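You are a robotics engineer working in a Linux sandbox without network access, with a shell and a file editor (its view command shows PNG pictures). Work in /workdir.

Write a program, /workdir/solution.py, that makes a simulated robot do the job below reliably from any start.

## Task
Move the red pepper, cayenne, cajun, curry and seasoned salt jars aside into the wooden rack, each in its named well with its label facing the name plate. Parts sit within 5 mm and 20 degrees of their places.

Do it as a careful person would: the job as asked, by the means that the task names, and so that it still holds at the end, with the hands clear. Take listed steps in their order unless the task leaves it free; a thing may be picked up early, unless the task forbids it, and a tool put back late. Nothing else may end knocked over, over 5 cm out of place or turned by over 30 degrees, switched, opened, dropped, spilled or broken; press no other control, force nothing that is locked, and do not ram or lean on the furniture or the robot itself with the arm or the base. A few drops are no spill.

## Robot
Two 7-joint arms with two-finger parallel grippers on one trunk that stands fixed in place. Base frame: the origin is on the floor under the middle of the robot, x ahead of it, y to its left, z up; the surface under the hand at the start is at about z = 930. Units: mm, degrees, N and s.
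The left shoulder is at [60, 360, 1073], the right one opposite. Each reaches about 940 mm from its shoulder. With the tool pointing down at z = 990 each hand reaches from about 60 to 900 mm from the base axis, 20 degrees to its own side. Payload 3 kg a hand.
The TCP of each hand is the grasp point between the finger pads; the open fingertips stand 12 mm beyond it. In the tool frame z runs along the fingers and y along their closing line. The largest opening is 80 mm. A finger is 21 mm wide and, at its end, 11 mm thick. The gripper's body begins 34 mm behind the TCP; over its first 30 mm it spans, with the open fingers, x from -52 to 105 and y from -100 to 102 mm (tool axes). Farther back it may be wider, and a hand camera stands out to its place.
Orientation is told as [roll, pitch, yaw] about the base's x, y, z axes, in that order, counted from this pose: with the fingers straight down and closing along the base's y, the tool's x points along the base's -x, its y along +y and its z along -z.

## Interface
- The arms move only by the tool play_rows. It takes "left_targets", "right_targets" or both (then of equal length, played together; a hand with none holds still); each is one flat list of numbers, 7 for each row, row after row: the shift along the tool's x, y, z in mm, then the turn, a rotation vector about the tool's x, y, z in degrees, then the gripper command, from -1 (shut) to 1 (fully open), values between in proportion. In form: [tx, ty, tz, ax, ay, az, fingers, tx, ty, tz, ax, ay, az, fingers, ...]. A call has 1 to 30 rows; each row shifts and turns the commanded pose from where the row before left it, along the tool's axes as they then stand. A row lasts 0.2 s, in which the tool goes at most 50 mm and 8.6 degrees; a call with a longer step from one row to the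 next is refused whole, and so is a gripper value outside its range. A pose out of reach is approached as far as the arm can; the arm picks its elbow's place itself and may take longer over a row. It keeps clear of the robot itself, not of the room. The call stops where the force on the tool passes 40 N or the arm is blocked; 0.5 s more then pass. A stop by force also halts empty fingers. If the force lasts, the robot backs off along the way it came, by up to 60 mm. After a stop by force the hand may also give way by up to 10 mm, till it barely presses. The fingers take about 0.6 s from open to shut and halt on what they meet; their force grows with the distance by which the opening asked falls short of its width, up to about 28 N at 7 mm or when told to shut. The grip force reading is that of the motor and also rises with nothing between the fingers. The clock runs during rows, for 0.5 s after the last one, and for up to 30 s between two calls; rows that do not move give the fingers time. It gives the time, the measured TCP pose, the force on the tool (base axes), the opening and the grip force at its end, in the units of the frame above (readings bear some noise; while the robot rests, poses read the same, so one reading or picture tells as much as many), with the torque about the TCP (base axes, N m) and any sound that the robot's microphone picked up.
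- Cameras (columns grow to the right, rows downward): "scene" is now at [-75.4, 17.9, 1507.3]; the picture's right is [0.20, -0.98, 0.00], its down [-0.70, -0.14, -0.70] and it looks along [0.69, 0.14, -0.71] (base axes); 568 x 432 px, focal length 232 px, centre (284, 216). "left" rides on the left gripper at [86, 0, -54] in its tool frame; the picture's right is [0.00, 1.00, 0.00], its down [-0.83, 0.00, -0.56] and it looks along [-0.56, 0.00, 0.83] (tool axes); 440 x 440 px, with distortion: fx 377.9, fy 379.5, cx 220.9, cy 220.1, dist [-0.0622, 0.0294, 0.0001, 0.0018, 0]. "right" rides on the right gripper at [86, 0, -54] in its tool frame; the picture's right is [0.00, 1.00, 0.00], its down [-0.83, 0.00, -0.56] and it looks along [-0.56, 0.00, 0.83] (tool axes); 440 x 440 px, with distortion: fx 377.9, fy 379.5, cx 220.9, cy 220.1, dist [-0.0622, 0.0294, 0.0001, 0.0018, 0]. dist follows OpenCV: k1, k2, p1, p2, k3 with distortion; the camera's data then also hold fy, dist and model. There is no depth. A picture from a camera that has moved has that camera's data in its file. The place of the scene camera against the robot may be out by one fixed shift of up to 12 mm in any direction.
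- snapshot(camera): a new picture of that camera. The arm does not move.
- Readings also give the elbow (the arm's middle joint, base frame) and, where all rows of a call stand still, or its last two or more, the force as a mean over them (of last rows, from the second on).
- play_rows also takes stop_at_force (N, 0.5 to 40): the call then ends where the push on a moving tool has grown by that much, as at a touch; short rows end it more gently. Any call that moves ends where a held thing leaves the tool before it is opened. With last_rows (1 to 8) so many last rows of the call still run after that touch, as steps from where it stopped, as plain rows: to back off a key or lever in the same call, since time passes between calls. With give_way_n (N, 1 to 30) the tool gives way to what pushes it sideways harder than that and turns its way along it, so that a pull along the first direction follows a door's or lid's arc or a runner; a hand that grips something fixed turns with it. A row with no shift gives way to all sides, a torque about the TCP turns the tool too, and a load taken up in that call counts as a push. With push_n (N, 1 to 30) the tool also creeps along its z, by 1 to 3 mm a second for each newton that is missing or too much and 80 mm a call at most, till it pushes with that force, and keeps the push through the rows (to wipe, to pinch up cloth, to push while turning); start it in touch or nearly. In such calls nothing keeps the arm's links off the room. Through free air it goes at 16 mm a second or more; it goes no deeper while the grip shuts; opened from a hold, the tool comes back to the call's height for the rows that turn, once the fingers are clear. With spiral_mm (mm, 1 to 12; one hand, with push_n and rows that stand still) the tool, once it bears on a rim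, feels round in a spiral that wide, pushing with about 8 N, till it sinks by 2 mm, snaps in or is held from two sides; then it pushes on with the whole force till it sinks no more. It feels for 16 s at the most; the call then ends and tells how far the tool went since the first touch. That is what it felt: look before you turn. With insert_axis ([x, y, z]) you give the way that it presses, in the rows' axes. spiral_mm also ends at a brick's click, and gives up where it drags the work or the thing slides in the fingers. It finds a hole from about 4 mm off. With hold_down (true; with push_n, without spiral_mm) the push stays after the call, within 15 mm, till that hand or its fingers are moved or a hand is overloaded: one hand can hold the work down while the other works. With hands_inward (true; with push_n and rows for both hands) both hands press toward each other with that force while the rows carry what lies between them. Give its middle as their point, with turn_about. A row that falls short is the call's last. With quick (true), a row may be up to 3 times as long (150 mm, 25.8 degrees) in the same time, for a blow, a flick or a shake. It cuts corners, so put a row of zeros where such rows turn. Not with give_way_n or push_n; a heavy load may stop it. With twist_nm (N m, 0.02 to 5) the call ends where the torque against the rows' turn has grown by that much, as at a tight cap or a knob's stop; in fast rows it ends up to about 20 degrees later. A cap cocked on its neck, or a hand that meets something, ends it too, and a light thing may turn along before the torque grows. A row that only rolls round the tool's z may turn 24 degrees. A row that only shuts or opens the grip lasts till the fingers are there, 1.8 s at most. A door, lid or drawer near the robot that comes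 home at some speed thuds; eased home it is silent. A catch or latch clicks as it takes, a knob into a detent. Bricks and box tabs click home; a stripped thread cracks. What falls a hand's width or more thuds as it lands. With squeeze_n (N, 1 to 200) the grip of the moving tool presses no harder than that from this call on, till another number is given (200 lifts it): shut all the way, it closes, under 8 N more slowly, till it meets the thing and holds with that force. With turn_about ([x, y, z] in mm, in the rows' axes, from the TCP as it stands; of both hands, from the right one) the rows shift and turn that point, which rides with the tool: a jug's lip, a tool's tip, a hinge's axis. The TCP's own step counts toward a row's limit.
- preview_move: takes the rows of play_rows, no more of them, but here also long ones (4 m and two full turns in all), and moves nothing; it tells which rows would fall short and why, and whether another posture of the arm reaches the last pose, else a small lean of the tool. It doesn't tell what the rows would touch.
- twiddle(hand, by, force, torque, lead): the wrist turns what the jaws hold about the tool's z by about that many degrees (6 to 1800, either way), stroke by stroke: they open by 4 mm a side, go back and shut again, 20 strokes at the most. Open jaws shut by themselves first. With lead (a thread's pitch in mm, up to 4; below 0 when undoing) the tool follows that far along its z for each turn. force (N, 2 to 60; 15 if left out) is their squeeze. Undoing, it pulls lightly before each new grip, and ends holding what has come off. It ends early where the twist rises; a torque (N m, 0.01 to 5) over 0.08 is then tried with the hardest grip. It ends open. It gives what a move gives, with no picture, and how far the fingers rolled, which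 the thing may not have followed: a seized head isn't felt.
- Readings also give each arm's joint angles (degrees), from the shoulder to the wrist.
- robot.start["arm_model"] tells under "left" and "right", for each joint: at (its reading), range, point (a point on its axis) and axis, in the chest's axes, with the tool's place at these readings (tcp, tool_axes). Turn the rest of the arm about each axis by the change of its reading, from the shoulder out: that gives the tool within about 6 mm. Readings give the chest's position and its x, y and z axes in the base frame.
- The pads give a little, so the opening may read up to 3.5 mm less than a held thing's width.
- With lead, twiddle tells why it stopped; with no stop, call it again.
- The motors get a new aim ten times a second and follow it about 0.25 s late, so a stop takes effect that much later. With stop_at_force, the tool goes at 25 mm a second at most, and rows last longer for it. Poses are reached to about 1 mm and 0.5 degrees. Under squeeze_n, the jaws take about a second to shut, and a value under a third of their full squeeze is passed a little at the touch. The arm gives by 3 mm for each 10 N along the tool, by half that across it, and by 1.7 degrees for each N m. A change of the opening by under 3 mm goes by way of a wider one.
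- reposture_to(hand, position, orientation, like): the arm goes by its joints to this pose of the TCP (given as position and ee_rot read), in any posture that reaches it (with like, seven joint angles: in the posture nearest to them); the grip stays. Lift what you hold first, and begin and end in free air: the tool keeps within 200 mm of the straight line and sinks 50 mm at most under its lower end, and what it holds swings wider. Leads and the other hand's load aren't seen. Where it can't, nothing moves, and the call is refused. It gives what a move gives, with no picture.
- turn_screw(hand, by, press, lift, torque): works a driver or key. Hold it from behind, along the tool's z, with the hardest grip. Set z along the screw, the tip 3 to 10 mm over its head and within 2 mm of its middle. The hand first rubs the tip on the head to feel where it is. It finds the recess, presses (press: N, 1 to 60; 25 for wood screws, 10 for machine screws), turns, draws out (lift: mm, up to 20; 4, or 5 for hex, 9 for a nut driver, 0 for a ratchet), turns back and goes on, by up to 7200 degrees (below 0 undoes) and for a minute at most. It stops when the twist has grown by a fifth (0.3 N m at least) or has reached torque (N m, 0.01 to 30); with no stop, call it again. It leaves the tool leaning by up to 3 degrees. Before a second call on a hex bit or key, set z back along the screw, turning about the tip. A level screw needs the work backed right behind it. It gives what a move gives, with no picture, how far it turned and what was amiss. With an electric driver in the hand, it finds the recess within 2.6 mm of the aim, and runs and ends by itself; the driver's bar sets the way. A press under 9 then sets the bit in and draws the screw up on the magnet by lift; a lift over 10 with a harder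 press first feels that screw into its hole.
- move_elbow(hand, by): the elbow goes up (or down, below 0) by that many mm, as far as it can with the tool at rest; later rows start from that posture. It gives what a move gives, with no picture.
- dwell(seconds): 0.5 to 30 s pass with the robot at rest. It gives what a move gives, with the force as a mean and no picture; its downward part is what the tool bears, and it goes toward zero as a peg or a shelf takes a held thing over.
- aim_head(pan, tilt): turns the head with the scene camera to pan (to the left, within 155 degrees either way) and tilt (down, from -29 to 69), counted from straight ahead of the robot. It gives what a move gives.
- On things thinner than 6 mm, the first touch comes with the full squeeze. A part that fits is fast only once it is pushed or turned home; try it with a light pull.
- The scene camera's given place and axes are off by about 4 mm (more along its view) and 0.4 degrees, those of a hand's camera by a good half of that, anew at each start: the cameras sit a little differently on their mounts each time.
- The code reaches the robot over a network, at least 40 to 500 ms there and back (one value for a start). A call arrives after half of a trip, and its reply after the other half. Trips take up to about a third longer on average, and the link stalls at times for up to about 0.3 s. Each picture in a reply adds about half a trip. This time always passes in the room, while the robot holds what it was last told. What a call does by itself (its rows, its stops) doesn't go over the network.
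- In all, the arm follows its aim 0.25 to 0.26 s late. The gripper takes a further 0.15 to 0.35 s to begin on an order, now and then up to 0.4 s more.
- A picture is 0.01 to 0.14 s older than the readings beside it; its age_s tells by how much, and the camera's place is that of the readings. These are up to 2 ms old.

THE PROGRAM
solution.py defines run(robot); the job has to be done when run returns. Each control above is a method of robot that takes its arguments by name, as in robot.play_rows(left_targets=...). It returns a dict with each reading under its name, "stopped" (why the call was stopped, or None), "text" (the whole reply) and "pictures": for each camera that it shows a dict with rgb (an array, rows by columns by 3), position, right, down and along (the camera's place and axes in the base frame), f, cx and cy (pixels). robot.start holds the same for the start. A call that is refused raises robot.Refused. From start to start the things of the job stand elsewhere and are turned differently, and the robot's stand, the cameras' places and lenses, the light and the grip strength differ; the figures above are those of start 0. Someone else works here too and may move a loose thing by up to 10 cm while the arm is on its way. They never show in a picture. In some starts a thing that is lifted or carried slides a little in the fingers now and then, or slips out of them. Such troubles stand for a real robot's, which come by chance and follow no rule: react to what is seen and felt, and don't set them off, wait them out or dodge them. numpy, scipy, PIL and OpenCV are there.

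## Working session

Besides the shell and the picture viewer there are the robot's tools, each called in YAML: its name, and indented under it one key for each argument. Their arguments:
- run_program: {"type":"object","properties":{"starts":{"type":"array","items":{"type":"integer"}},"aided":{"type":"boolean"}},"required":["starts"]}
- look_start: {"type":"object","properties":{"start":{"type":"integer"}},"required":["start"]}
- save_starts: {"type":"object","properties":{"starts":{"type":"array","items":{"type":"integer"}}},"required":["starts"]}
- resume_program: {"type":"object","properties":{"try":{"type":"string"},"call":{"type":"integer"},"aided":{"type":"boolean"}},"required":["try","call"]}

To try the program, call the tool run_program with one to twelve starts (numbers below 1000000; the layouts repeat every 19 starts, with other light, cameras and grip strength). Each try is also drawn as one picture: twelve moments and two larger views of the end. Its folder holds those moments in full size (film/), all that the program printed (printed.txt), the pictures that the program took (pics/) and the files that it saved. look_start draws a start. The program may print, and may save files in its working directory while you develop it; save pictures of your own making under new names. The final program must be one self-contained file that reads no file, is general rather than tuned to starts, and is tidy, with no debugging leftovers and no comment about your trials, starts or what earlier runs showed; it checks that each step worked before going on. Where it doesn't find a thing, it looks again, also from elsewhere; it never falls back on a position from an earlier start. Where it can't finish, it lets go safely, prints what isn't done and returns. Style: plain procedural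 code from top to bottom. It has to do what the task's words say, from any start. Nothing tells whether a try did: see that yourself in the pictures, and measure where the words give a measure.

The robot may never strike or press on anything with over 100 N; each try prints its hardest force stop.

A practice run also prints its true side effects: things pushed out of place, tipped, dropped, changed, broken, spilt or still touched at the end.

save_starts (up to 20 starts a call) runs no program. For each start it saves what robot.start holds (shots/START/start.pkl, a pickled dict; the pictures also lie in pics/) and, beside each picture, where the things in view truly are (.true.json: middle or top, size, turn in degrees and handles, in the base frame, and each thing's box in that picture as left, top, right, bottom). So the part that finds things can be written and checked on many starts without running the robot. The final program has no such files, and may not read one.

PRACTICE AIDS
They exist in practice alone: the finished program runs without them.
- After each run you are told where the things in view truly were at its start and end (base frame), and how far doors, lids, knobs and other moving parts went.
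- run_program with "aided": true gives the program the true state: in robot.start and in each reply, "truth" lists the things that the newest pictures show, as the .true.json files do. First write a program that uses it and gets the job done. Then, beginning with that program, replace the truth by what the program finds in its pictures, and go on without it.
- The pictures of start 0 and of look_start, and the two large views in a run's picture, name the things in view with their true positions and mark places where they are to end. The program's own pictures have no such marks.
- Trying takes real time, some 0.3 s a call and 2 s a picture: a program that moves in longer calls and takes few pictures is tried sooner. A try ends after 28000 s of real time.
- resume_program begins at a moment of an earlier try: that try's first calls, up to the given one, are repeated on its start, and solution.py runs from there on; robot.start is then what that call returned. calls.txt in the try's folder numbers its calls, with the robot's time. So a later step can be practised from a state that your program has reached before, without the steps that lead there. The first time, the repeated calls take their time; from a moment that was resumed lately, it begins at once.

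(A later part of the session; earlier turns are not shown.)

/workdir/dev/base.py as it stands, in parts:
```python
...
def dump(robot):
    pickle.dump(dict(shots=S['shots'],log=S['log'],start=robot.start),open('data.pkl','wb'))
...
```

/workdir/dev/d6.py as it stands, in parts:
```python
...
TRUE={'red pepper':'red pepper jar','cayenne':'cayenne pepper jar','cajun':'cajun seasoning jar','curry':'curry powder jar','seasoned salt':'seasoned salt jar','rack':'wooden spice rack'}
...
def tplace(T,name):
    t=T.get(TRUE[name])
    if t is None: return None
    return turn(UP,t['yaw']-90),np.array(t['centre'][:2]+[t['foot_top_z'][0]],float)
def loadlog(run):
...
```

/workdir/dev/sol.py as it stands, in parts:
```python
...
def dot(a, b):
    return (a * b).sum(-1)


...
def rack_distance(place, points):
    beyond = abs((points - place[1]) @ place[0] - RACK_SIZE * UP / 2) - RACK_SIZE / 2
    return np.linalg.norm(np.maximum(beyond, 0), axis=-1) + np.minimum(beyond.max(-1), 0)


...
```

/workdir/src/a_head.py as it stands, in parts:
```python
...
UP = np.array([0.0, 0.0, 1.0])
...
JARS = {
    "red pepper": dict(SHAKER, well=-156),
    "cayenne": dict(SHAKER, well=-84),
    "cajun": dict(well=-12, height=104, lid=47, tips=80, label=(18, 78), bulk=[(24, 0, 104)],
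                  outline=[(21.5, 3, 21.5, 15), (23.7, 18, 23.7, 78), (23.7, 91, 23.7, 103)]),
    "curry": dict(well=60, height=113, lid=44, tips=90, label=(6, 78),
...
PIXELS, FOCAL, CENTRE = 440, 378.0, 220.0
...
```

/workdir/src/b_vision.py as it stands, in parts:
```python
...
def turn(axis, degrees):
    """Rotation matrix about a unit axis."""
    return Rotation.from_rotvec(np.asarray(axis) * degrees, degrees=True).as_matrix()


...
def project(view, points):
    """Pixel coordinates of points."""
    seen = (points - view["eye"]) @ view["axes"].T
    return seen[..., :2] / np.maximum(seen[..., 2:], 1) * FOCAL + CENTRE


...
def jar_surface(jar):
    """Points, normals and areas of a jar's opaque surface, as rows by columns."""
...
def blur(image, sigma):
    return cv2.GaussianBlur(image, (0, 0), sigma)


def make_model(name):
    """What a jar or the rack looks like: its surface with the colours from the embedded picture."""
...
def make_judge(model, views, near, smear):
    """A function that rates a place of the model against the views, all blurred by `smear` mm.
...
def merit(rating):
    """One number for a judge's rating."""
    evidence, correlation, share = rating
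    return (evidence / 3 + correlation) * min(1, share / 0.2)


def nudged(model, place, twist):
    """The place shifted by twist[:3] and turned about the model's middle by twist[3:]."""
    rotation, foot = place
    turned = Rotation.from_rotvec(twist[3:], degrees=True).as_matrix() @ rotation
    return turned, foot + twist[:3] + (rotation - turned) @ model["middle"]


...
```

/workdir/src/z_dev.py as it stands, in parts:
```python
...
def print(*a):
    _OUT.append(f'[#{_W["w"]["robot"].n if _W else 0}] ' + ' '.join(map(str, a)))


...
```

```bash
cd /workdir && cat src/e_job.py src/z_dev.py dev/build.py dev/d6.py
```

```text
# ---------------------------------------------------------------- looking

def sweep(world, offsets):
    """Views from all survey stations of both hands, at each of some sideways offsets."""
    views = []
    for hand in SIDE:
        for station in STATIONS:
            pose = mirrored(station, hand)
            for offset in offsets:
                reach(world, hand, pose - [*tool_axes(pose)[:, 1] * offset * SIDE[hand], 0, 0], 40)
                views.append(snap(world, hand))
        reach(world, hand, mirrored(REST, hand), 40)
    return views


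def survey(world):
    """Calibrate the cameras, find the rack and the jars, and map the rest."""
    for hand, arm in world["arms"].items():
        reach(world, hand, raised(arm["pose"], REST[2] - arm["pose"][2]), 40)
        reach(world, hand, mirrored(REST, hand), 40)
    views = sweep(world, (0, STEREO_BASE))
    world["cameras"] = calibrate(views[::2])
    views = [developed(view, world["cameras"][view["hand"]]) for view in views]
    world["map"] = height_map(zip(views[::2], views[1::2]))
    for name in ("rack", *JARS):
        place = find(world, name, views[::2])
        if place:
            world["places"][name] = place
    map_clutter(world)


def find(world, name, views):
    return (find_jar if name in JARS else find_rack)(world["models"][name], views)


def look(world, name, hands, heading=None, span=290):
    """A view of where a thing is thought to be."""
    rotation, foot = world["places"][name]
    hand, pose = viewpoint(world, foot + rotation @ world["models"][name]["middle"], hands, heading, span, [name])
    if hand is None:
        raise Setback(f"there is no clear view of the {name}")
    make_room(world, hand)
    go(world, hand, pose)
    return snap(world, hand)


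def refit(world, name, views):
    """Refine a thing's place from new views; false if it is not there."""
    place, rating = fit(world["models"][name], views, world["places"][name])
    if convincing(rating):
        world["places"][name] = place
    return convincing(rating)


def locate(world, name, hands):
    views = [look(world, name, hands)]
    first = world["arms"][views[0]["hand"]]["pose"][3]
    views.append(look(world, name, [views[0]["hand"]], first + np.random.choice([-90, 90])))
    if not refit(world, name, views):
        raise Setback(f"the {name} is not where it was")


def check_hold(world, hand):
    """See how the jar sits in the fingers."""
    return snap(world, hand)


# ---------------------------------------------------------------- handling the jars

def seated(world, name):
    """Whether a jar stands in its well with its label to the name plate."""
    place, goal = world["places"][name], well_place(world, name)
    turned = Rotation.from_matrix(goal[0].T @ place[0]).magnitude()
    return np.linalg.norm(place[1] - goal[1]) < 4 and np.degrees(turned) < 12


def follow(world, hand, name, grip):
    """Look at a jar that is about to be gripped; the grip, shifted as far as the jar is seen to be."""
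    before = world["places"][name][1]
    if not refit(world, name, [snap(world, hand)]) or np.linalg.norm(world["places"][name][1] - before) > 5:
        raise Setback(f"the {name} jar is not where it was")
    return grip + [*(world["places"][name][1] - before), 0, 0]


def pick_up(world, hand, name, grip):
    """Grip a jar by its lid and lift it."""
    arm = world["arms"][hand]
    make_room(world, hand)
    set_fingers(world, hand, JARS[name]["lid"] + GRIP_PLAY)
    go(world, hand, backed_off(grip, STAND_OFF))
    arm["low"] = True
    grip = follow(world, hand, name, grip)
    reach(world, hand, grip, 10, 1.5, stop_at_force=5)
    follow(world, hand, name, grip)
    set_fingers(world, hand, 0)
    if abs(arm["opening"] - JARS[name]["lid"]) > 4:
        raise Setback(f"the fingers did not close on the {name} jar")
    rotation, foot = in_hand(arm, world["places"][name])
    arm["jar"], arm["hold"] = name, (rotation, foot * [1, 0, 1])
    check_hold(world, hand)
    reach(world, hand, raised(arm["pose"], LIFT), 15)
    check_hold(world, hand)


def over(world, hand, goal, height):
    """The pose that puts the held jar at a height over a goal."""
    arm = world["arms"][hand]
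    rotation = goal[0] @ carried(arm, arm["hold"])[0].T
    pose = wound(world, hand, as_pose(goal[1], rotation @ arm["axes"]))
    pose[:3] = goal[1] + height * UP - tool_axes(pose) @ arm["hold"][1]
    return pose


def shifted_over(arm, goal, height):
    """The same by a shift alone."""
    return arm["pose"] + [*(goal[1] + height * UP - carried(arm, arm["hold"])[1]), 0, 0]


def draw_back(world, hand):
    """Open the fingers a little, take the hand clear of what it worked on, and open them fully."""
    arm = world["arms"][hand]
    name, arm["jar"] = arm["jar"], None
    if name:
        world["places"][name] = carried(arm, arm["hold"])
    if arm["grip"] == -1 and arm["opening"] > 5:
        set_fingers(world, hand, min(arm["opening"] + RELEASE_PLAY, 80))
    reach(world, hand, backed_off(arm["pose"], STAND_OFF), 15)
    set_fingers(world, hand, 80)
    arm["low"] = False


def lower(world, hand, goal):
    """Lower the held jar onto a goal by touch; true if it got all the way down."""
    arm = world["arms"][hand]
    for force in (5, 10):
        slide(world, hand, shifted_over(arm, goal, -6), 4, stop_at_force=force)
        short = (carried(arm, arm["hold"])[1] - goal[1])[2]
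        if short < 3 or short > RACK_SIZE[2] - WELL_FLOOR - 2:
            break
    return short < 3


def put_down(world, hand, name, goal):
    """Carry the held jar to a goal and lower it until it stands."""
    arm = world["arms"][hand]
    hover = COUNTER + LIFT - goal[1][2]
    go(world, hand, over(world, hand, goal, hover))
    view = check_hold(world, hand)
    if goal[1][2] > COUNTER:
        refit(world, "rack", [view])
        goal = well_place(world, name)
    if travel(arm["pose"], over(world, hand, goal, hover)) > 5:
        reach(world, hand, over(world, hand, goal, hover))
    reach(world, hand, shifted_over(arm, goal, hover - 11), 10, 0.4)
    lower(world, hand, goal)
    draw_back(world, hand)
    return refit(world, name, [snap(world, hand)])


def recover(world):
    for hand, arm in world["arms"].items():
        if arm["low"]:
            draw_back(world, hand)


def move_jar(world, name):
    """Take a jar to its well, leg by leg, starting afresh after each setback."""
    rested = False
    for _ in range(5):
        try:
            hand = plan_leg(world, name, rested)[1]
            locate(world, name, sorted(SIDE, key=lambda other: other != hand))
            if seated(world, name):
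                return
            _, hand, grip, goal = plan_leg(world, name, rested)
            if hand is None:
                return
            pick_up(world, hand, name, grip)
            if put_down(world, hand, name, goal) and seated(world, name):
                return
            rested = True
        except Setback as setback:
            print(f"{name}: {setback}")
            recover(world)


def run(robot):
    world = dict(robot=robot, cameras=None, places={}, models={name: make_model(name) for name in ("rack", *JARS)},
                 arms={hand: dict(grip=1.0, jar=None, low=False) for hand in SIDE},
                 shoulder={hand: np.add(robot.start["chest position"], robot.start["arm_model"][hand]["point"][0])
                           for hand in SIDE})
    note(world, robot.start)
    survey(world)
    for name in [*JARS, *JARS]:
        if not seated(world, name):
            move_jar(world, name)
    for heading in (-45, 45):
        look(world, "rack", ["left"], heading, 380)
    for hand in SIDE:
        rest(world, hand)


# ================= development wrapper (not part of the final program) =================
import pickle as _pickle, sys as _sys, time as _time, traceback as _tb
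np.set_printoptions(linewidth=200, suppress=True, precision=1)
_ORACLE = True
_TRUE = {'red pepper': 'red pepper jar', 'cayenne': 'cayenne pepper jar', 'cajun': 'cajun seasoning jar',
         'curry': 'curry powder jar', 'seasoned salt': 'seasoned salt jar', 'rack': 'wooden spice rack'}
_OUT = []; _print = print


def print(*a):
    _OUT.append(f'[#{_W["w"]["robot"].n if _W else 0}] ' + ' '.join(map(str, a)))


_LOG = dict(views=[], calls=[]); _T = {}; _W = {}


def _true_place(name):
    t = _T.get(_TRUE[name])
    if t is None: return None
    if t['tilt'] > 3 and name in JARS:
        lid = _T.get(_TRUE[name] + (' cap' if 'salt' in name else ' lid'))
        a = unit(np.array(lid['centre']) - t['centre'])
        R = Rotation.align_vectors([a], [UP])[0].as_matrix() @ turn(UP, t['yaw'] - 90)
        return R, np.array(t['centre']) - a * (JARS[name]['height'] - 3.5) / 2
    return turn(UP, t['yaw'] - 90), np.array(t['centre'][:2] + [t['foot_top_z'][0]], float)


class _Spy:
    def __init__(self, robot): self.robot = robot; self.start = robot.start; self.Refused = robot.Refused; self.n = 0; self.t = 0
    def __getattr__(self, key):
        def call(**kw):
            r = getattr(self.robot, key)(**kw); self.n += 1; self.t = r.get('time', self.t)
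            for t in r.get('truth') or []:
                if t['name'] == 'butter block': continue
                old = _T.get(t['name']); _T[t['name']] = t
                held = [_TRUE[a['jar']] for a in _W['w']['arms'].values() if a['jar']] if _W else []
                if old and not t['name'].endswith(('lid', 'cap')) and t['name'] not in held and np.linalg.norm(np.subtract(old['centre'], t['centre'])) > 8:
                    print('TRUTH moved', t['name'], old['centre'], '->', t['centre'], 'tilt', t['tilt'])
            if key != 'snapshot':
                last = r['text'].strip().split('\n')[-1]
                _LOG['calls'].append((self.n, key, {k: v for k, v in kw.items() if 'targets' not in k}, {k: v for k, v in r.items() if k not in ('pictures', 'truth')}))
                if (r.get('stopped') or 'short' in r['text'] or 'sound' in r['text'] or 'stopped' in r['text']) and 'as was asked' not in last or key != 'play_rows':
                    print('  ', key, kw.get('by', ''), last[:160], [l for l in r['text'].split('\n') if 'sound' in l])
            return r
        return call


def _wrap(name, after):
    inner = globals()[name]
    def outer(*a, **k):
        return after(inner, *a, **k)
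    globals()[name] = outer


def _note(inner, world, reply):
    _W['w'] = world
    return inner(world, reply)


def _snap(inner, world, hand):
    v = inner(world, hand); arm = world['arms'][hand]
    stack = [f.name for f in _tb.extract_stack() if not f.name.startswith('_') and f.name != 'outer']
    _LOG['views'].append(dict(n=world['robot'].n, hand=hand, rgb=v['rgb'], axes=v['axes'], eye=v['eye'], raw='colour' not in v, why=stack[stack.index('run') + 1:] if 'run' in stack else stack,
                              arm={k: x for k, x in arm.items()}, truth=dict(_T), places=dict(world['places'])))
    return v


def _find(inner, world, name, views, *a, **k):
    return _true_place(name) if _ORACLE else inner(world, name, views, *a, **k)


def _refit(inner, world, name, views, *a, **k):
    if _ORACLE:
        world['places'][name] = _true_place(name)
        return True
    return inner(world, name, views, *a, **k)


def _plan(inner, world, name, rested):
    r = inner(world, name, rested)
    print('plan', name, f'{r[0]:.1f}', r[1], r[2], None if r[3] is None else r[3][1])
    return r


def _hold(inner, world, hand, *a, **k):
    arm = world['arms'][hand]
    r = inner(world, hand, *a, **k)
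    if _T and arm['jar']:
        true = _true_place(arm['jar']); mine = carried(arm, arm['hold'])
        e = np.r_[(true[1] - mine[1]), Rotation.from_matrix(true[0] @ mine[0].T).as_rotvec(degrees=True)]
        if abs(e[:3]).max() > 2.5 or abs(e[3:]).max() > 3:
            print('HOLD off', arm['jar'], e, 'opening', arm['opening'])
            if _ORACLE: arm['hold'] = in_hand(arm, true)
    return r


def _lower(inner, world, hand, goal):
    r = inner(world, hand, goal); arm = world['arms'][hand]
    print('lowered', r, carried(arm, arm['hold'])[1] - goal[1])
    return r


for _n, _f in dict(check_hold=_hold, lower=_lower, note=_note, snap=_snap, find=_find, refit=_refit, plan_leg=_plan).items(): _wrap(_n, _f)
_run = run


def run(robot):
    _T.update({t['name']: t for t in robot.start.get('truth') or []})
    spy = _Spy(robot); t0 = _time.process_time()
    try:
        _run(spy)
    except Exception:
        print(_tb.format_exc())
    finally:
        w = _W.get('w', {})
        print('calls', spy.n, 'pictures', len(_LOG['views']), 'sim', spy.t, 'cpu', round(_time.process_time() - t0))
        _pickle.dump(dict(_LOG, cameras=w.get('cameras'), map=w.get('map'), places=w.get('places')), open('log.pkl', 'wb'))
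        open('log.txt', 'w').write('\n'.join(_OUT) + '\n'); _print(_OUT[-1])
import sys,glob,pickle,base64,textwrap,numpy as np,cv2
def build(dev=False,out='/workdir/solution.py'):
    tex=pickle.load(open('/workdir/dev/tex.pkl','rb'))
    s=''.join(open(f).read() for f in sorted(glob.glob('/workdir/src/[a-y]_*.py')))
    s+='\n\n# ---------------------------------------------------------------- surface pictures (PNG, log colours)\n\nSURFACES = {\n'
    for n,t in tex.items():
        q=np.clip(np.rint(t*np.array([70.,120,120])/2)*2+128,0,255).astype('u1')
        b=base64.b64encode(cv2.imencode('.png',q,[cv2.IMWRITE_PNG_COMPRESSION,9])[1].tobytes()).decode()
        s+=f'    "{n}": """\n'+'\n'.join(textwrap.wrap(b,116))+'""",\n'
    s+='}\n'
    if dev: s+=open('/workdir/src/z_dev.py').read()
    open(out,'w').write(s)
if __name__=='__main__':
    build(False,'/workdir/dev/sol.py')
    if 'dev' in sys.argv: build(True)
    if 'final' in sys.argv: build(False)
import sys; sys.path.insert(0,'/workdir/dev')
import pickle,os,time,numpy as np,cv2
from sol import *
np.set_printoptions(linewidth=200,suppress=True,precision=2)
TRUE={'red pepper':'red pepper jar','cayenne':'cayenne pepper jar','cajun':'cajun seasoning jar','curry':'curry powder jar','seasoned salt':'seasoned salt jar','rack':'wooden spice rack'}
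GOOD=[19,20,21,22,23,28,30,34,35]
def load6(s):
    d=pickle.load(open(f'/workdir/runs/006_start{s}/data.pkl','rb'))
    V=[dict(make_view(x['pic'],x['hand']),tag=x['tag']) for x in d['shots'] if x['hand']!='scene']
    fn=f'/workdir/dev/cam{s}.pkl'
    if not os.path.exists(fn): pickle.dump(calibrate([v for v in V if len(v['tag'][0])==1]),open(fn,'wb'))
    cam=pickle.load(open(fn,'rb'))
    T={t['name']:t for t in d['start']['truth']}
    return [developed(v,cam[v['hand']]) for v in V],{n:(turn(UP,T[k]['yaw']-90),np.array(T[k]['centre'][:2]+[930.])) for n,k in TRUE.items()}
def unlog(c):
    g=c[...,0]-(c[...,1]+c[...,2])/3
    return np.clip(np.exp(np.stack([g+c[...,1],g,g+c[...,2]],-1)+4.75)-12,0,255).astype('u1')
def err(a,b):
    return np.r_[a[1]-b[1],Rotation.from_matrix(a[0]@b[0].T).as_rotvec(degrees=True)]
def tplace(T,name):
    t=T.get(TRUE[name])
    if t is None: return None
    return turn(UP,t['yaw']-90),np.array(t['centre'][:2]+[t['foot_top_z'][0]],float)
def loadlog(run):
    L=pickle.load(open(f'/workdir/runs/{run}/log.pkl','rb')); V=[]
    for c in L['cameras'].values():
        if 'mount' in c: c['errors']=np.r_[c['mount'],0,0,0]
    rows,cols=np.indices((PIXELS,PIXELS))
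    for v in L['views']:
        v['free']=((rows<308)|(abs(cols-CENTRE)<1.45*v['arm']['opening'])).astype('u1')
        cam=L['cameras'][v['hand']]
        V.append(developed(v,cam) if v['raw'] else dict(v,colour=log_colour(v['rgb'])-cam['grey']))
    return V,L
```

```bash
cd /workdir && cat dev/mkrack.py; cat dev/mktex0.py; cat dev/e1.py; ls runs/009_start42; cat runs/009_start42/log.txt; export OMP_NUM_THREADS=1 OPENBLAS_NUM_THREADS=1; python3 - <<'E'
import sys; sys.path.insert(0,'dev')
from d6 import *
V,L=loadlog('009_start42')
for i,v in enumerate(V): 
    if i>=34: print(i,v['n'],v['hand'],v['why'],v['arm']['jar'],round(v['arm']['opening']),v['arm']['pose'])
for k,t in V[40]['truth'].items(): print(t)
E
```

```text
from d6 import *
P,N,A=rack_surface(); print(P.shape)
def sample(v,place):
    W=P@place[0].T+place[1]; px=project(v,W).astype('f4')
    c=cv2.remap(blur(v['colour'],.5),px,None,cv2.INTER_LINEAR); ok=cv2.remap(cv2.erode(v['free'],np.ones((3,3)),borderValue=0),px,None,cv2.INTER_NEAREST)>0
    d=v['eye']-W; r=np.linalg.norm(d,axis=-1)
    return c,ok*(d[...,2]/r)**2*(350/r)**4*(r<600)
D=[load6(s) for s in GOOD]
D=[([v for v in V if sample(v,T['rack'])[1].mean()>.05],T['rack']) for V,T in D]
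places=[p for V,p in D]
for it in range(3):
    cs,ws=zip(*[sample(v,p) for (V,_),p in zip(D,places) for v in V]); c=np.array(cs); w=np.array(ws)[...,None]
    m=(c*w).sum(0)/w.sum(0)
    for k in range(4):
        gain=((c-m)[...,:1]*w).sum((1,2),keepdims=True)/w.sum((1,2),keepdims=True); cc=c-gain*[1,0,0]
        ww=w/(1+(((cc-m)/[.3,.08,.08])**2).sum(-1,keepdims=True)/3)**2; m=(cc*ww).sum(0)/ww.sum(0)
    model=dict(name='rack',points=P,normals=N,areas=A,colours=m.astype('f4'),printed=A>0,middle=26*UP)
    if it==2: break
    fits=[fit(model,V[:8],p) for (V,_),p in zip(D,places)]
    E=np.array([np.r_[(f[0][1]-p[1])@p[0],err(f[0],p)[5]] for f,(V,p) in zip(fits,D)]); print(np.c_[E,[f[1] for f in fits]])
    e=E.mean(0); places=[(f[0][0]@turn(UP,-e[3]),f[0][1]-f[0][0]@e[:3]) for f in fits]
tex=pickle.load(open('/workdir/dev/tex.pkl','rb')); tex['rack']=m.astype('f4'); pickle.dump(tex,open('/workdir/dev/tex.pkl','wb'))
cv2.imwrite('/workdir/dev/t.png',cv2.resize(unlog(m)[:,:,::-1],None,fx=5,fy=5,interpolation=cv2.INTER_CUBIC))
import sys; sys.path.insert(0,'/workdir/dev')
import numpy as np, cv2, pickle
tex=pickle.load(open('/workdir/dev/tex1.pkl','rb'))
tex['rack']=np.zeros((70,255,3),'f4')
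pickle.dump(tex,open('/workdir/dev/tex.pkl','wb'))
from d6 import *
cv2.setNumThreads(1)
M={n:make_model(n) for n in TRUE}
for s in sys.argv[1:]:
    if s.isdigit():
        V,T=load6(int(s)); S=[v for v in V if len(v['tag'][0])==1 and v['tag'][2]==0]
        print(s,[[int(np.linalg.norm(q-T[n][1])) for q in jar_spots(M[n],S,2)] for n in JARS]); continue
    V,L=loadlog(s); S=[v for v in V if v['raw']]; T={n:tplace(S[-1]['truth'],n) for n in TRUE}; S=S[::2]
    for n in TRUE:
        t=time.time(); p=(find_rack if n=='rack' else find_jar)(M[n],S); t=time.time()-t
        rank='' if n=='rack' else [int(np.linalg.norm(q-T[n][1])) for q in jar_spots(M[n],S,3)]
        mid=T[n][1]+M[n]['middle']
        print(s,f'{n:14s} {t:4.1f}',None if p is None else f'{err(p,T[n])[[0,1,5]]} {np.array(make_judge(M[n],best_views(S,mid,3),mid,.7)(p))}',rank,flush=True)
calls.txt
film
film.png
log.pkl
log.txt
pics
printed.txt
solution.py
[#78] plan red pepper 0.6 left [ 558.   166.  1025.  -157.5    0. ] [412.8 238.2 938. ]
[#80]    move_elbow 85.48353792551552 head pan, tilt: [10.3, 42.1] []
[#83] plan red pepper 0.6 left [ 558.   166.  1025.  -157.5    0. ] [412.8 238.2 938. ]
[#99] lowered True [ 0.6  0.3 -0.1]
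[#103] plan cayenne 0.6 left [ 586.   315.  1025.    37.5    0. ] [414.  310.2 938. ]
[#107] plan cayenne 0.6 left [ 586.   315.  1025.    37.5    0. ] [414.  310.2 938. ]
[#120] lowered True [-0.  -0.2  0.1]
[#124] plan cajun 1.2 left [ 581.   -83.  1022.   -97.5    0. ] [415.3 382.2 938. ]
[#128] plan cajun 1.2 left [ 581.   -83.  1022.   -97.5    0. ] [415.3 382.2 938. ]
[#142] lowered True [ 0.3  0.1 -0. ]
[#146] plan curry 0.7 right [ 753. -300. 1032.   90.    0.] [410.   0. 930.]
[#151] plan curry 0.7 right [ 753. -300. 1032.   90.    0.] [410.   0. 930.]
[#168] lowered True [ 0.1 -0.3  0. ]
[#172] plan curry 0.8 left [ 410.   -1. 1032.    0.    0.] [416.5 454.2 938. ]
[#177] plan curry 0.8 left [ 410.   -1. 1032.    0.    0.] [416.5 454.2 938. ]
[#194] lowered True [-0.4  0.2 -0.1]
[#198] plan seasoned salt 0.8 right [ 625. -190. 1001.    0.    0.] [410.   0. 930.]
[#203] plan seasoned salt 0.8 right [ 625. -190. 1001.    0.    0.] [410.   0. 930.]
[#219] lowered True [ 0.  -0.3  0.4]
[#223] plan seasoned salt 0.9 left [ 410.     1.  1002.9 -187.5   12. ] [418.  538.1 938. ]
[#228] plan seasoned salt 0.9 left [ 410.     1.  1002.9 -187.5   12. ] [418.  538.1 938. ]
[#245] lowered True [-0.1  0.3 -0.2]
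[#255] calls 255 pictures 94 sim 493.4 cpu 44
34 75 right ['run', 'survey', 'sweep'] None 80 [ 561.   -380.4  1289.2    70.21    5.1 ]
35 77 right ['run', 'survey', 'sweep'] None 80 [ 517.7  -364.   1289.7    70.21    5.1 ]
36 81 left ['run', 'move_jar', 'locate', 'look'] None 80 [ 466.55  166.92 1165.85    0.28    4.7 ]
37 83 left ['run', 'move_jar', 'locate', 'look'] None 80 [ 557.55  257.82 1162.95  -90.18    5.  ]
38 86 left ['run', 'move_jar', 'pick_up', 'follow'] None 64 [ 558.35  165.82 1084.95 -157.3     0.  ]
39 88 left ['run', 'move_jar', 'pick_up', 'follow'] None 64 [ 558.25  165.62 1025.05 -157.3     0.  ]
40 90 left ['run', 'move_jar', 'pick_up', 'check_hold'] red pepper 48 [ 558.15  165.72 1025.15 -157.3     0.  ]
41 92 left ['run', 'move_jar', 'pick_up', 'check_hold'] red pepper 48 [ 558.35  166.12 1066.95 -157.3     0.  ]
42 94 left ['run', 'move_jar', 'put_down', 'check_hold'] red pepper 48 [ 413.35  238.42 1066.65  -50.4     0.1 ]
43 103 left ['run', 'move_jar', 'put_down'] None 80 [ 412.35  238.72 1092.85  -50.4     0.1 ]
44 105 left ['run', 'move_jar', 'locate', 'look'] None 80 [ 520.55  380.42 1162.45  -45.19    5.  ]
45 107 left ['run', 'move_jar', 'locate', 'look'] None 80 [ 652.45  380.52 1163.15 -135.      5.2 ]
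46 110 left ['run', 'move_jar', 'pick_up', 'follow'] None 64 [ 585.85  314.92 1084.95   37.4     0.2 ]
47 112 left ['run', 'move_jar', 'pick_up', 'follow'] None 64 [ 585.75  314.62 1024.85   37.4     0.2 ]
48 114 left ['run', 'move_jar', 'pick_up', 'check_hold'] cayenne 48 [ 585.75  314.72 1024.95   37.4     0.3 ]
49 116 left ['run', 'move_jar', 'pick_up', 'check_hold'] cayenne 47 [ 585.05  315.02 1067.15   37.4     0.2 ]
50 118 left ['run', 'move_jar', 'put_down', 'check_hold'] cayenne 47 [ 414.35  309.32 1066.75  -89.2     0.4 ]
51 124 left ['run', 'move_jar', 'put_down'] None 80 [ 414.25  311.32 1092.05  -89.5     0.4 ]
52 126 left ['run', 'move_jar', 'locate', 'look'] None 80 [ 580.95   10.22 1163.45  -90.11    5.1 ]
53 128 left ['run', 'move_jar', 'locate', 'look'] None 80 [ 624.45  -83.78 1178.45 -179.98  -10.1 ]
54 131 left ['run', 'move_jar', 'pick_up', 'follow'] None 63 [ 581.25  -82.58 1082.15  -97.6     0.1 ]
55 133 left ['run', 'move_jar', 'pick_up', 'follow'] None 63 [ 580.45  -83.28 1021.65  -97.6     0.1 ]
56 135 left ['run', 'move_jar', 'pick_up', 'check_hold'] cajun 48 [ 580.55  -83.28 1021.75  -97.6     0.1 ]
57 137 left ['run', 'move_jar', 'pick_up', 'check_hold'] cajun 48 [ 580.75  -82.78 1063.55  -97.6     0.1 ]
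58 140 left ['run', 'move_jar', 'put_down', 'check_hold'] cajun 48 [ 415.25  382.52 1063.05   75.7     0.2 ]
59 146 left ['run', 'move_jar', 'put_down'] None 80 [ 416.05  382.22 1089.75   75.7     0.2 ]
60 149 right ['run', 'move_jar', 'locate', 'look'] None 80 [ 661.25 -300.52 1166.07   -0.01    5.  ]
61 151 right ['run', 'move_jar', 'locate', 'look'] None 80 [ 751.95 -392.22 1165.77   89.99    4.8 ]
62 154 right ['run', 'move_jar', 'pick_up', 'follow'] None 60 [ 752.75 -298.92 1092.37   90.1     0.4 ]
63 156 right ['run', 'move_jar', 'pick_up', 'follow'] None 60 [ 752.75 -300.92 1032.47   90.1     0.4 ]
64 158 right ['run', 'move_jar', 'pick_up', 'check_hold'] curry 44 [ 752.95 -300.92 1032.57   90.1     0.4 ]
65 160 right ['run', 'move_jar', 'pick_up', 'check_hold'] curry 44 [ 752.65 -300.52 1074.07   90.1     0.4 ]
66 163 right ['run', 'move_jar', 'put_down', 'check_hold'] curry 44 [ 409.85   -1.32 1074.47   66.2     0.4 ]
67 172 right ['run', 'move_jar', 'put_down'] None 80 [ 410.15   -1.32 1092.67   66.2     0.4 ]
68 175 left ['run', 'move_jar', 'locate', 'look'] None 80 [ 318.05   -2.08 1166.25   -0.1     5.  ]
69 177 left ['run', 'move_jar', 'locate', 'look'] None 80 [ 409.25   92.52 1165.45  -89.98    5.2 ]
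70 180 left ['run', 'move_jar', 'pick_up', 'follow'] None 60 [ 410.05   -0.98 1091.35   -0.1     0.2 ]
71 182 left ['run', 'move_jar', 'pick_up', 'follow'] None 60 [ 410.55   -1.18 1032.55   -0.1     0.2 ]
72 184 left ['run', 'move_jar', 'pick_up', 'check_hold'] curry 43 [ 410.55   -1.18 1032.65    0.1    -0.2 ]
73 186 left ['run', 'move_jar', 'pick_up', 'check_hold'] curry 43 [ 410.05   -0.98 1074.35    0.1    -0.2 ]
74 189 left ['run', 'move_jar', 'put_down', 'check_hold'] curry 43 [ 416.95  453.62 1076.15  -91.      0.  ]
75 198 left ['run', 'move_jar', 'put_down'] None 80 [ 415.85  453.72 1099.75  -91.      0.  ]
76 201 right ['run', 'move_jar', 'locate', 'look'] None 80 [ 532.05 -189.52 1146.17    0.2     5.  ]
77 203 right ['run', 'move_jar', 'locate', 'look'] None 80 [ 624.35 -282.72 1146.47   89.61    5.  ]
78 206 right ['run', 'move_jar', 'pick_up', 'follow'] None 53 [ 625.75 -189.52 1061.77    0.3    -0.  ]
79 208 right ['run', 'move_jar', 'pick_up', 'follow'] None 53 [ 624.95 -190.52  999.97    0.3    -0.  ]
80 210 right ['run', 'move_jar', 'pick_up', 'check_hold'] seasoned salt 37 [ 624.95 -190.52  999.97    0.3    -0.  ]
81 212 right ['run', 'move_jar', 'pick_up', 'check_hold'] seasoned salt 37 [ 625.45 -190.82 1042.37    0.3    -0.  ]
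82 214 right ['run', 'move_jar', 'put_down', 'check_hold'] seasoned salt 37 [ 409.55   -0.02 1041.47   35.1    -0.2 ]
83 223 right ['run', 'move_jar', 'put_down'] None 80 [ 410.55    0.88 1059.77   35.1    -0.2 ]
84 226 left ['run', 'move_jar', 'locate', 'look'] None 80 [ 317.45    1.12 1146.55    0.11    5.  ]
85 228 left ['run', 'move_jar', 'locate', 'look'] None 80 [ 409.75   93.62 1145.15  -90.08    5.2 ]
86 231 left ['run', 'move_jar', 'pick_up', 'follow'] None 53 [ 422.15   -0.38 1061.85 -187.7    12.2 ]
87 233 left ['run', 'move_jar', 'pick_up', 'follow'] None 53 [ 410.55    0.92 1003.25 -187.7    12.2 ]
88 235 left ['run', 'move_jar', 'pick_up', 'check_hold'] seasoned salt 37 [ 410.65    1.12 1003.15 -187.7    12.2 ]
89 237 left ['run', 'move_jar', 'pick_up', 'check_hold'] seasoned salt 37 [ 410.95    1.92 1044.75 -187.7    12.2 ]
90 240 left ['run', 'move_jar', 'put_down', 'check_hold'] seasoned salt 37 [ 417.35  538.02 1045.85  -98.54   12.  ]
91 249 left ['run', 'move_jar', 'put_down'] None 80 [ 419.75  550.82 1070.15  -98.54   12.  ]
92 251 left ['run', 'look'] None 80 [ 278.35  541.72 1158.45  -44.94   19.8 ]
93 254 left ['run', 'look'] None 80 [ 296.75  358.92 1356.85   14.86  -10.1 ]
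{'name': 'wooden spice rack', 'centre': [425.0, 394.0, 943.0], 'size': [384.0, 106.0, 26.0], 'yaw': 89.0, 'tilt': 0, 'foot_top_z': [930.0, 956.0]}
{'name': 'red pepper jar', 'centre': [559.0, 165.0, 982.0], 'size': [48.0, 48.0, 103.0], 'yaw': -18.0, 'tilt': 0, 'foot_top_z': [930.0, 1033.0]}
{'name': 'cayenne pepper jar', 'centre': [586.0, 315.0, 982.0], 'size': [48.0, 48.0, 103.0], 'yaw': -144.0, 'tilt': 0, 'foot_top_z': [930.0, 1033.0]}
{'name': 'cajun seasoning jar', 'centre': [581.0, -83.0, 980.0], 'size': [47.0, 47.0, 101.0], 'yaw': -84.0, 'tilt': 0, 'foot_top_z': [930.0, 1031.0]}
{'name': 'curry powder jar', 'centre': [753.0, -300.0, 985.0], 'size': [48.0, 48.0, 110.0], 'yaw': -156.0, 'tilt': 0, 'foot_top_z': [930.0, 1040.0]}
{'name': 'seasoned salt jar', 'centre': [625.0, -190.0, 965.0], 'size': [69.0, 69.0, 71.0], 'yaw': -35.0, 'tilt': 0, 'foot_top_z': [930.0, 1001.0]}
{'name': 'cajun seasoning jar lid', 'centre': [581.0, -83.0, 1027.0], 'size': [48.0, 48.0, 14.0], 'yaw': -84.0, 'tilt': 0, 'foot_top_z': [1020.0, 1034.0]}
{'name': 'red pepper jar lid', 'centre': [559.0, 165.0, 1029.0], 'size': [49.0, 49.0, 16.0], 'yaw': -18.0, 'tilt': 0, 'foot_top_z': [1021.0, 1037.0]}
{'name': 'cayenne pepper jar lid', 'centre': [586.0, 315.0, 1029.0], 'size': [49.0, 49.0, 16.0], 'yaw': -144.0, 'tilt': 0, 'foot_top_z': [1021.0, 1037.0]}
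{'name': 'seasoned salt jar cap', 'centre': [625.0, -190.0, 998.0], 'size': [38.0, 37.0, 13.0], 'yaw': -35.0, 'tilt': 0, 'foot_top_z': [991.0, 1004.0]}
{'name': 'dijon mustard bottle cap', 'centre': [728.0, -116.0, 1045.0], 'size': [40.0, 40.0, 20.0], 'yaw': -89.0, 'tilt': 0, 'foot_top_z': [1035.0, 1055.0]}
{'name': 'stone ground mustard bottle cap', 'centre': [726.0, -190.0, 1086.0], 'size': [35.0, 34.0, 19.0], 'yaw': -92.0, 'tilt': 0, 'foot_top_z': [1076.0, 1095.0]}
{'name': 'dijon mustard bottle', 'centre': [728.0, -116.0, 991.0], 'size': [74.0, 46.0, 121.0], 'yaw': -89.0, 'tilt': 0, 'foot_top_z': [930.0, 1051.0]}
{'name': 'balsamic vinegar bottle', 'centre': [786.0, 45.0, 1062.0], 'size': [54.0, 54.0, 264.0], 'yaw': -93.0, 'tilt': 0, 'foot_top_z': [930.0, 1194.0]}
{'name': 'stone ground mustard bottle', 'centre': [726.0, -190.0, 1011.0], 'size': [72.0, 43.0, 162.0], 'yaw': -92.0, 'tilt': 0, 'foot_top_z': [930.0, 1092.0]}
{'name': 'white wine vinegar bottle', 'centre': [791.0, 109.0, 1062.0], 'size': [68.0, 68.0, 264.0], 'yaw': -85.0, 'tilt': 0, 'foot_top_z': [930.0, 1194.0]}
{'name': 'tallow jar lid', 'centre': [797.0, 186.0, 1045.0], 'size': [73.0, 72.0, 15.0], 'yaw': -77.0, 'tilt': 0, 'foot_top_z': [1037.0, 1052.0]}
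{'name': 'avocado oil bottle cap', 'centre': [878.0, 244.0, 1196.0], 'size': [33.0, 33.0, 22.0], 'yaw': -93.0, 'tilt': 0, 'foot_top_z': [1185.0, 1207.0]}
{'name': 'tallow jar', 'centre': [797.0, 186.0, 989.0], 'size': [72.0, 72.0, 119.0], 'yaw': -77.0, 'tilt': 0, 'foot_top_z': [930.0, 1049.0]}
{'name': 'oregano jar lid', 'centre': [822.0, -68.0, 1027.0], 'size': [50.0, 50.0, 16.0], 'yaw': -76.0, 'tilt': 0, 'foot_top_z': [1019.0, 1035.0]}
{'name': 'balsamic vinegar bottle cap', 'centre': [786.0, 45.0, 1187.0], 'size': [33.0, 33.0, 21.0], 'yaw': -93.0, 'tilt': 0, 'foot_top_z': [1176.0, 1197.0]}
{'name': 'white wine vinegar bottle cap', 'centre': [791.0, 109.0, 1188.0], 'size': [33.0, 32.0, 20.0], 'yaw': -85.0, 'tilt': 0, 'foot_top_z': [1178.0, 1198.0]}
{'name': 'olive oil bottle cap', 'centre': [928.0, 311.0, 1189.0], 'size': [33.0, 33.0, 22.0], 'yaw': -88.0, 'tilt': 0, 'foot_top_z': [1178.0, 1200.0]}
{'name': 'avocado oil bottle', 'centre': [878.0, 244.0, 1067.0], 'size': [57.0, 57.0, 273.0], 'yaw': -93.0, 'tilt': 0, 'foot_top_z': [930.0, 1203.0]}
{'name': 'olive oil bottle', 'centre': [928.0, 311.0, 1063.0], 'size': [57.0, 57.0, 267.0], 'yaw': -88.0, 'tilt': 0, 'foot_top_z': [930.0, 1197.0]}
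{'name': 'curry powder jar lid', 'centre': [753.0, -300.0, 1036.0], 'size': [45.0, 44.0, 14.0], 'yaw': -156.0, 'tilt': 0, 'foot_top_z': [1029.0, 1043.0]}
{'name': 'turmeric jar lid', 'centre': [838.0, -221.0, 1042.0], 'size': [48.0, 47.0, 15.0], 'yaw': -122.0, 'tilt': 0, 'foot_top_z': [1034.0, 1049.0]}
{'name': 'pepper grinder cap', 'centre': [858.0, -116.0, 1037.0], 'size': [48.0, 48.0, 26.0], 'yaw': -90.0, 'tilt': 0, 'foot_top_z': [1024.0, 1050.0]}
{'name': 'turmeric jar', 'centre': [838.0, -221.0, 988.0], 'size': [45.0, 45.0, 116.0], 'yaw': -122.0, 'tilt': 0, 'foot_top_z': [930.0, 1046.0]}
```

View /workdir/start0/pics/000_scene.png

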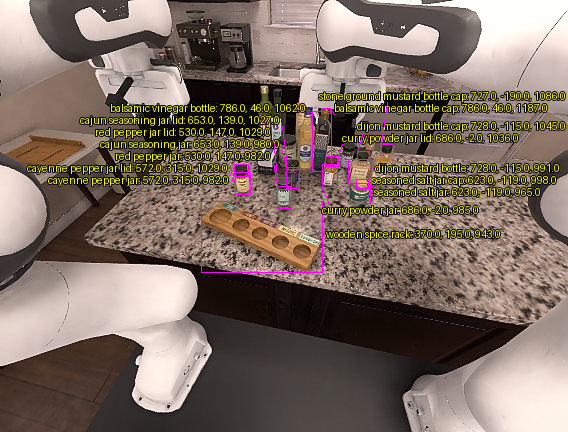

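```bash
cd /workdir && export OMP_NUM_THREADS=1 OPENBLAS_NUM_THREADS=1; cat > dev/mont.py <<'E'
from d6 import *
run=sys.argv[1]; V,L=loadlog(run); idx=[int(a) for a in sys.argv[2:]]
ims=[]
for i in idx:
    im=V[i]['rgb'][:,:,::-1].copy(); cv2.putText(im,f"{i} #{V[i]['n']} {V[i]['why'][-1]}",(4,16),0,.55,(0,255,255),1); ims.append(im)
c=min(4,len(ims))
while len(ims)%c: ims.append(ims[0]*0)
cv2.imwrite('/workdir/dev/t.png',np.vstack([np.hstack(ims[k:k+c]) for k in range(0,len(ims),c)]))
E
cd dev; python3 mont.py 009_start42 60 61 62 63 65 68 69 70 73 74 75 92
```

```text
(no output)
```

View /workdir/dev/t.png

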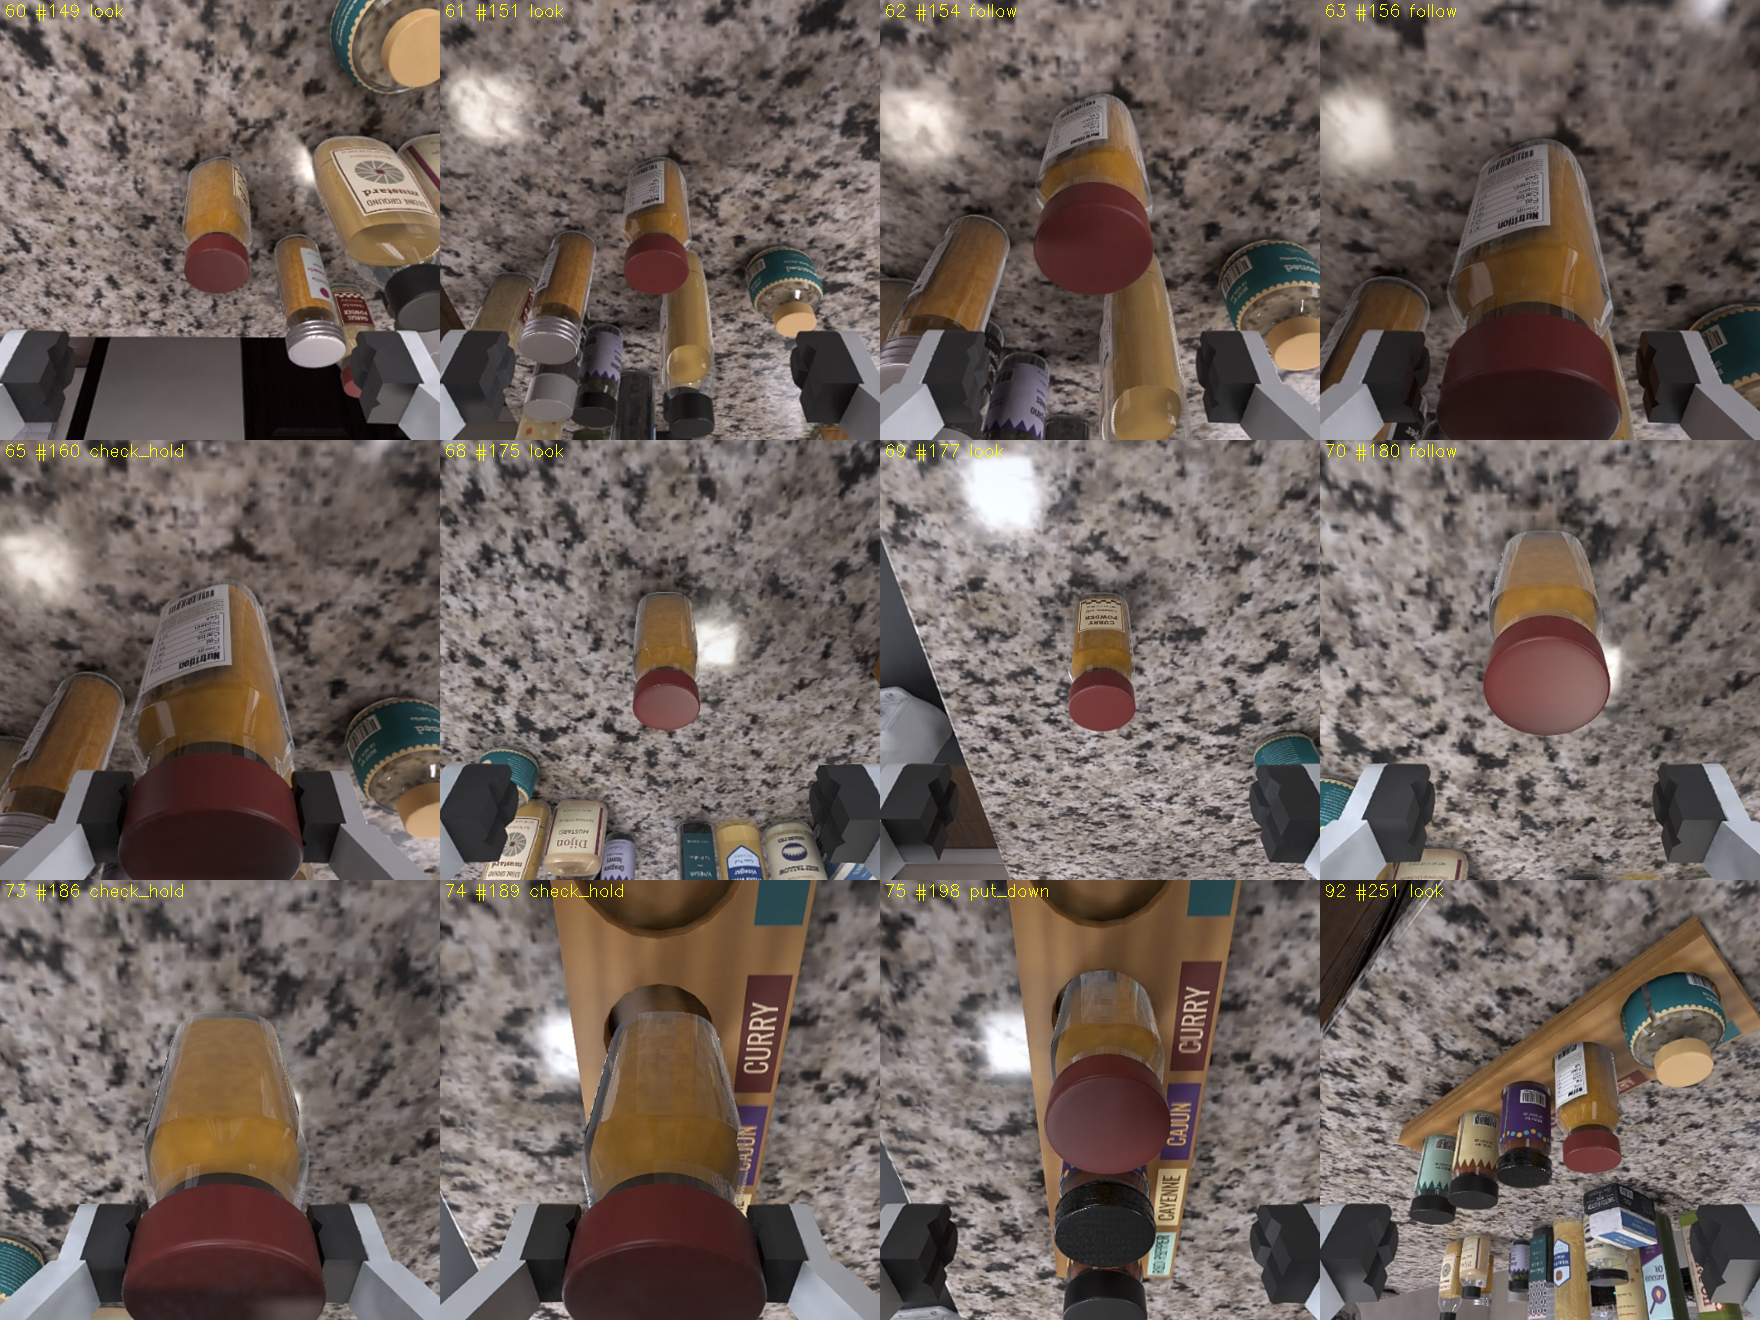

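```bash
cd /workdir/dev && export OMP_NUM_THREADS=1 OPENBLAS_NUM_THREADS=1; cp tex.pkl tex_old.pkl; cat > mkjar.py <<'E'
from d6 import *
import glob
cv2.setNumThreads(1)
RUNS=[f'009_start{s}' for s in range(42,50)]
def gather(name,runs,far=430):
    out=[]
    for run in runs:
        V,L=loadlog(run)
        for i,v in enumerate(V):
            t=v['truth'].get(TRUE[name])
            if t is None or t['tilt']>2: continue
            p=tplace(v['truth'],name); mid=p[1]+UP*JARS[name]['height']/2
            c,r=project(v,mid)
            if not(40<c<400 and 40<r<330) or np.linalg.norm(v['eye']-mid)>far: continue
            if v['raw'] and i%2: continue
            # skip views where other things stand in the way
            P=jar_surface(JARS[name])[0][::1,::1]@p[0].T+p[1]
            vis=np.ones(P.shape[:2],bool)
            for k,o in v['truth'].items():
                if k.startswith(TRUE[name]): continue
                if k==TRUE['rack']:
                    rk=tplace(v['truth'],'rack')
                    if rack_distance(rk,p[1]+UP*2)<1 and p[1][2]<957: vis&=P[...,2]>959
                    continue
                cxy=np.array(o['centre'][:2]); rad=max(o['size'][:2])/2+3; z0,z1=o['foot_top_z']
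                if np.linalg.norm(cxy-p[1][:2])>350: continue
                for s in np.linspace(.02,.8,40):
                    Q=P[::4,::4]+(v['eye']-P[::4,::4])*s
                    hit=(np.linalg.norm(Q[...,:2]-cxy,axis=-1)<rad)&(Q[...,2]<z1+3)&(Q[...,2]>z0-3)
                    if hit.any(): vis&=~np.kron(hit,np.ones((4,4),bool))[:vis.shape[0],:vis.shape[1]].astype(bool)
            out.append(dict(run=run,i=i,view={k:v[k] for k in('eye','axes','free','colour','why','hand')},place=p,vis=vis))
            out[-1]['view']['colour']=out[-1]['view']['colour'].astype('f2')
    return out
def sample(S,d,place,sig=.45):
    P,N,A=S; v=d['view']; W=P@place[0].T+place[1]; px=project(v,W).astype('f4')
    dd=v['eye']-W; r=np.linalg.norm(dd,axis=-1); f=np.maximum(dot(dd,N@place[0].T)/r-.15,0)
    sc=FOCAL/np.median(r)
    c=cv2.remap(blur(v['colour'].astype('f4'),max(sig*sc,.3)),px,None,cv2.INTER_LINEAR); ok=cv2.remap(cv2.erode(v['free'],np.ones((3,3)),borderValue=0),px,None,cv2.INTER_NEAREST)>0
    return c,ok*d['vis']*f**2*np.minimum(300/r,1.3)**4
def average(S,D,places):
    cs,ws=zip(*[sample(S,d,p) for d,p in zip(D,places)]); c=np.array(cs); w=np.array(ws)[...,None]
    m=(c*w).sum(0)/(w.sum(0)+1e-9)
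    for k in range(4):
        gain=((c-m)[...,:1]*w).sum((1,2),keepdims=True)/(w.sum((1,2),keepdims=True)+1e-9); cc=c-gain*[1,0,0]
        ww=w/(1+(((cc-m)/[.4,.12,.12])**2).sum(-1,keepdims=True)/3)**2; m=(cc*ww).sum(0)/(ww.sum(0)+1e-9)
    sd=np.sqrt((np.square(cc-m)*w).sum(0)/(w.sum(0)+1e-9))
    return m.astype('f4'),sd,w.sum(0)[...,0]
if __name__=='__main__':
  for name in sys.argv[1:]:
    D=gather(name,RUNS); S=jar_surface(JARS[name]); places=[d['place'] for d in D]; print(name,len(D))
    model=make_model(name)
    for it in range(3):
        m,sd,w=average(S,D,places); model['colours']=m
        if it==2: break
        E=[];new=[];R=[]
        for d,p in zip(D,places):
            v=dict(d['view'],colour=d['view']['colour'].astype('f4'))
            j=make_judge(dict(model,areas=model['areas']*d['vis']),[v],p[1]+model['middle'],.7); t=d['place']
            ways=np.array([[1,0,0,0,0,0],[0,1,0,0,0,0],[0,0,1,0,0,0],[0,0,0,0,0,1.]])
            b=minimize(lambda x:-merit(j(nudged(model,t,x@ways)))+.008*np.square(x/[1,1,.7,1]).sum(),np.zeros(4),method='Nelder-Mead',options=dict(initial_simplex=np.vstack([np.zeros(4),.7*np.eye(4)]),xatol=.1,fatol=.01))
            q=nudged(model,t,b.x@ways); new.append(q); E.append(np.r_[(q[1]-t[1])@t[0],b.x[3]]); R.append(j(q))
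        E=np.array(E); e=E.mean(0); print(' mean',e,'sd',E.std(0),'rating pct',np.percentile(R,[5,25,50],axis=0)[:,:2].T.ravel(),flush=True)
        places=[(q[0]@turn(UP,-e[3]),q[1]-q[0]@e[:3]) for q in new]
    pickle.dump((m,sd,w),open(f'/workdir/dev/jar_{name[:4]}.pkl','wb'))
E
(python3 mkjar.py "red pepper" cayenne cajun > a.txt 2>&1 &) ; time python3 mkjar.py curry "seasoned salt"; sleep 60; cat a.txt
```

```text
Traceback (most recent call last):
  File "/workdir/dev/mkjar.py", line 50, in <module>
    D=gather(name,RUNS); S=jar_surface(JARS[name]); places=[d['place'] for d in D]; print(name,len(D))
  File "/workdir/dev/mkjar.py", line 25, in gather
    cxy=np.array(o['centre'][:2]); rad=max(o['size'][:2])/2+3; z0,z1=o['foot_top_z']
                                           ~^^^^^^^^
KeyError: 'size'Traceback (most recent call last):
  File "/workdir/dev/mkjar.py", line 50, in <module>
    D=gather(name,RUNS); S=jar_surface(JARS[name]); places=[d['place'] for d in D]; print(name,len(D))
  File "/workdir/dev/mkjar.py", line 25, in gather
    cxy=np.array(o['centre'][:2]); rad=max(o['size'][:2])/2+3; z0,z1=o['foot_top_z']
                                           ~^^^^^^^^
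KeyError: 'size'

real	0m2.670s
user	0m1.352s
sys	0m1.294s
```

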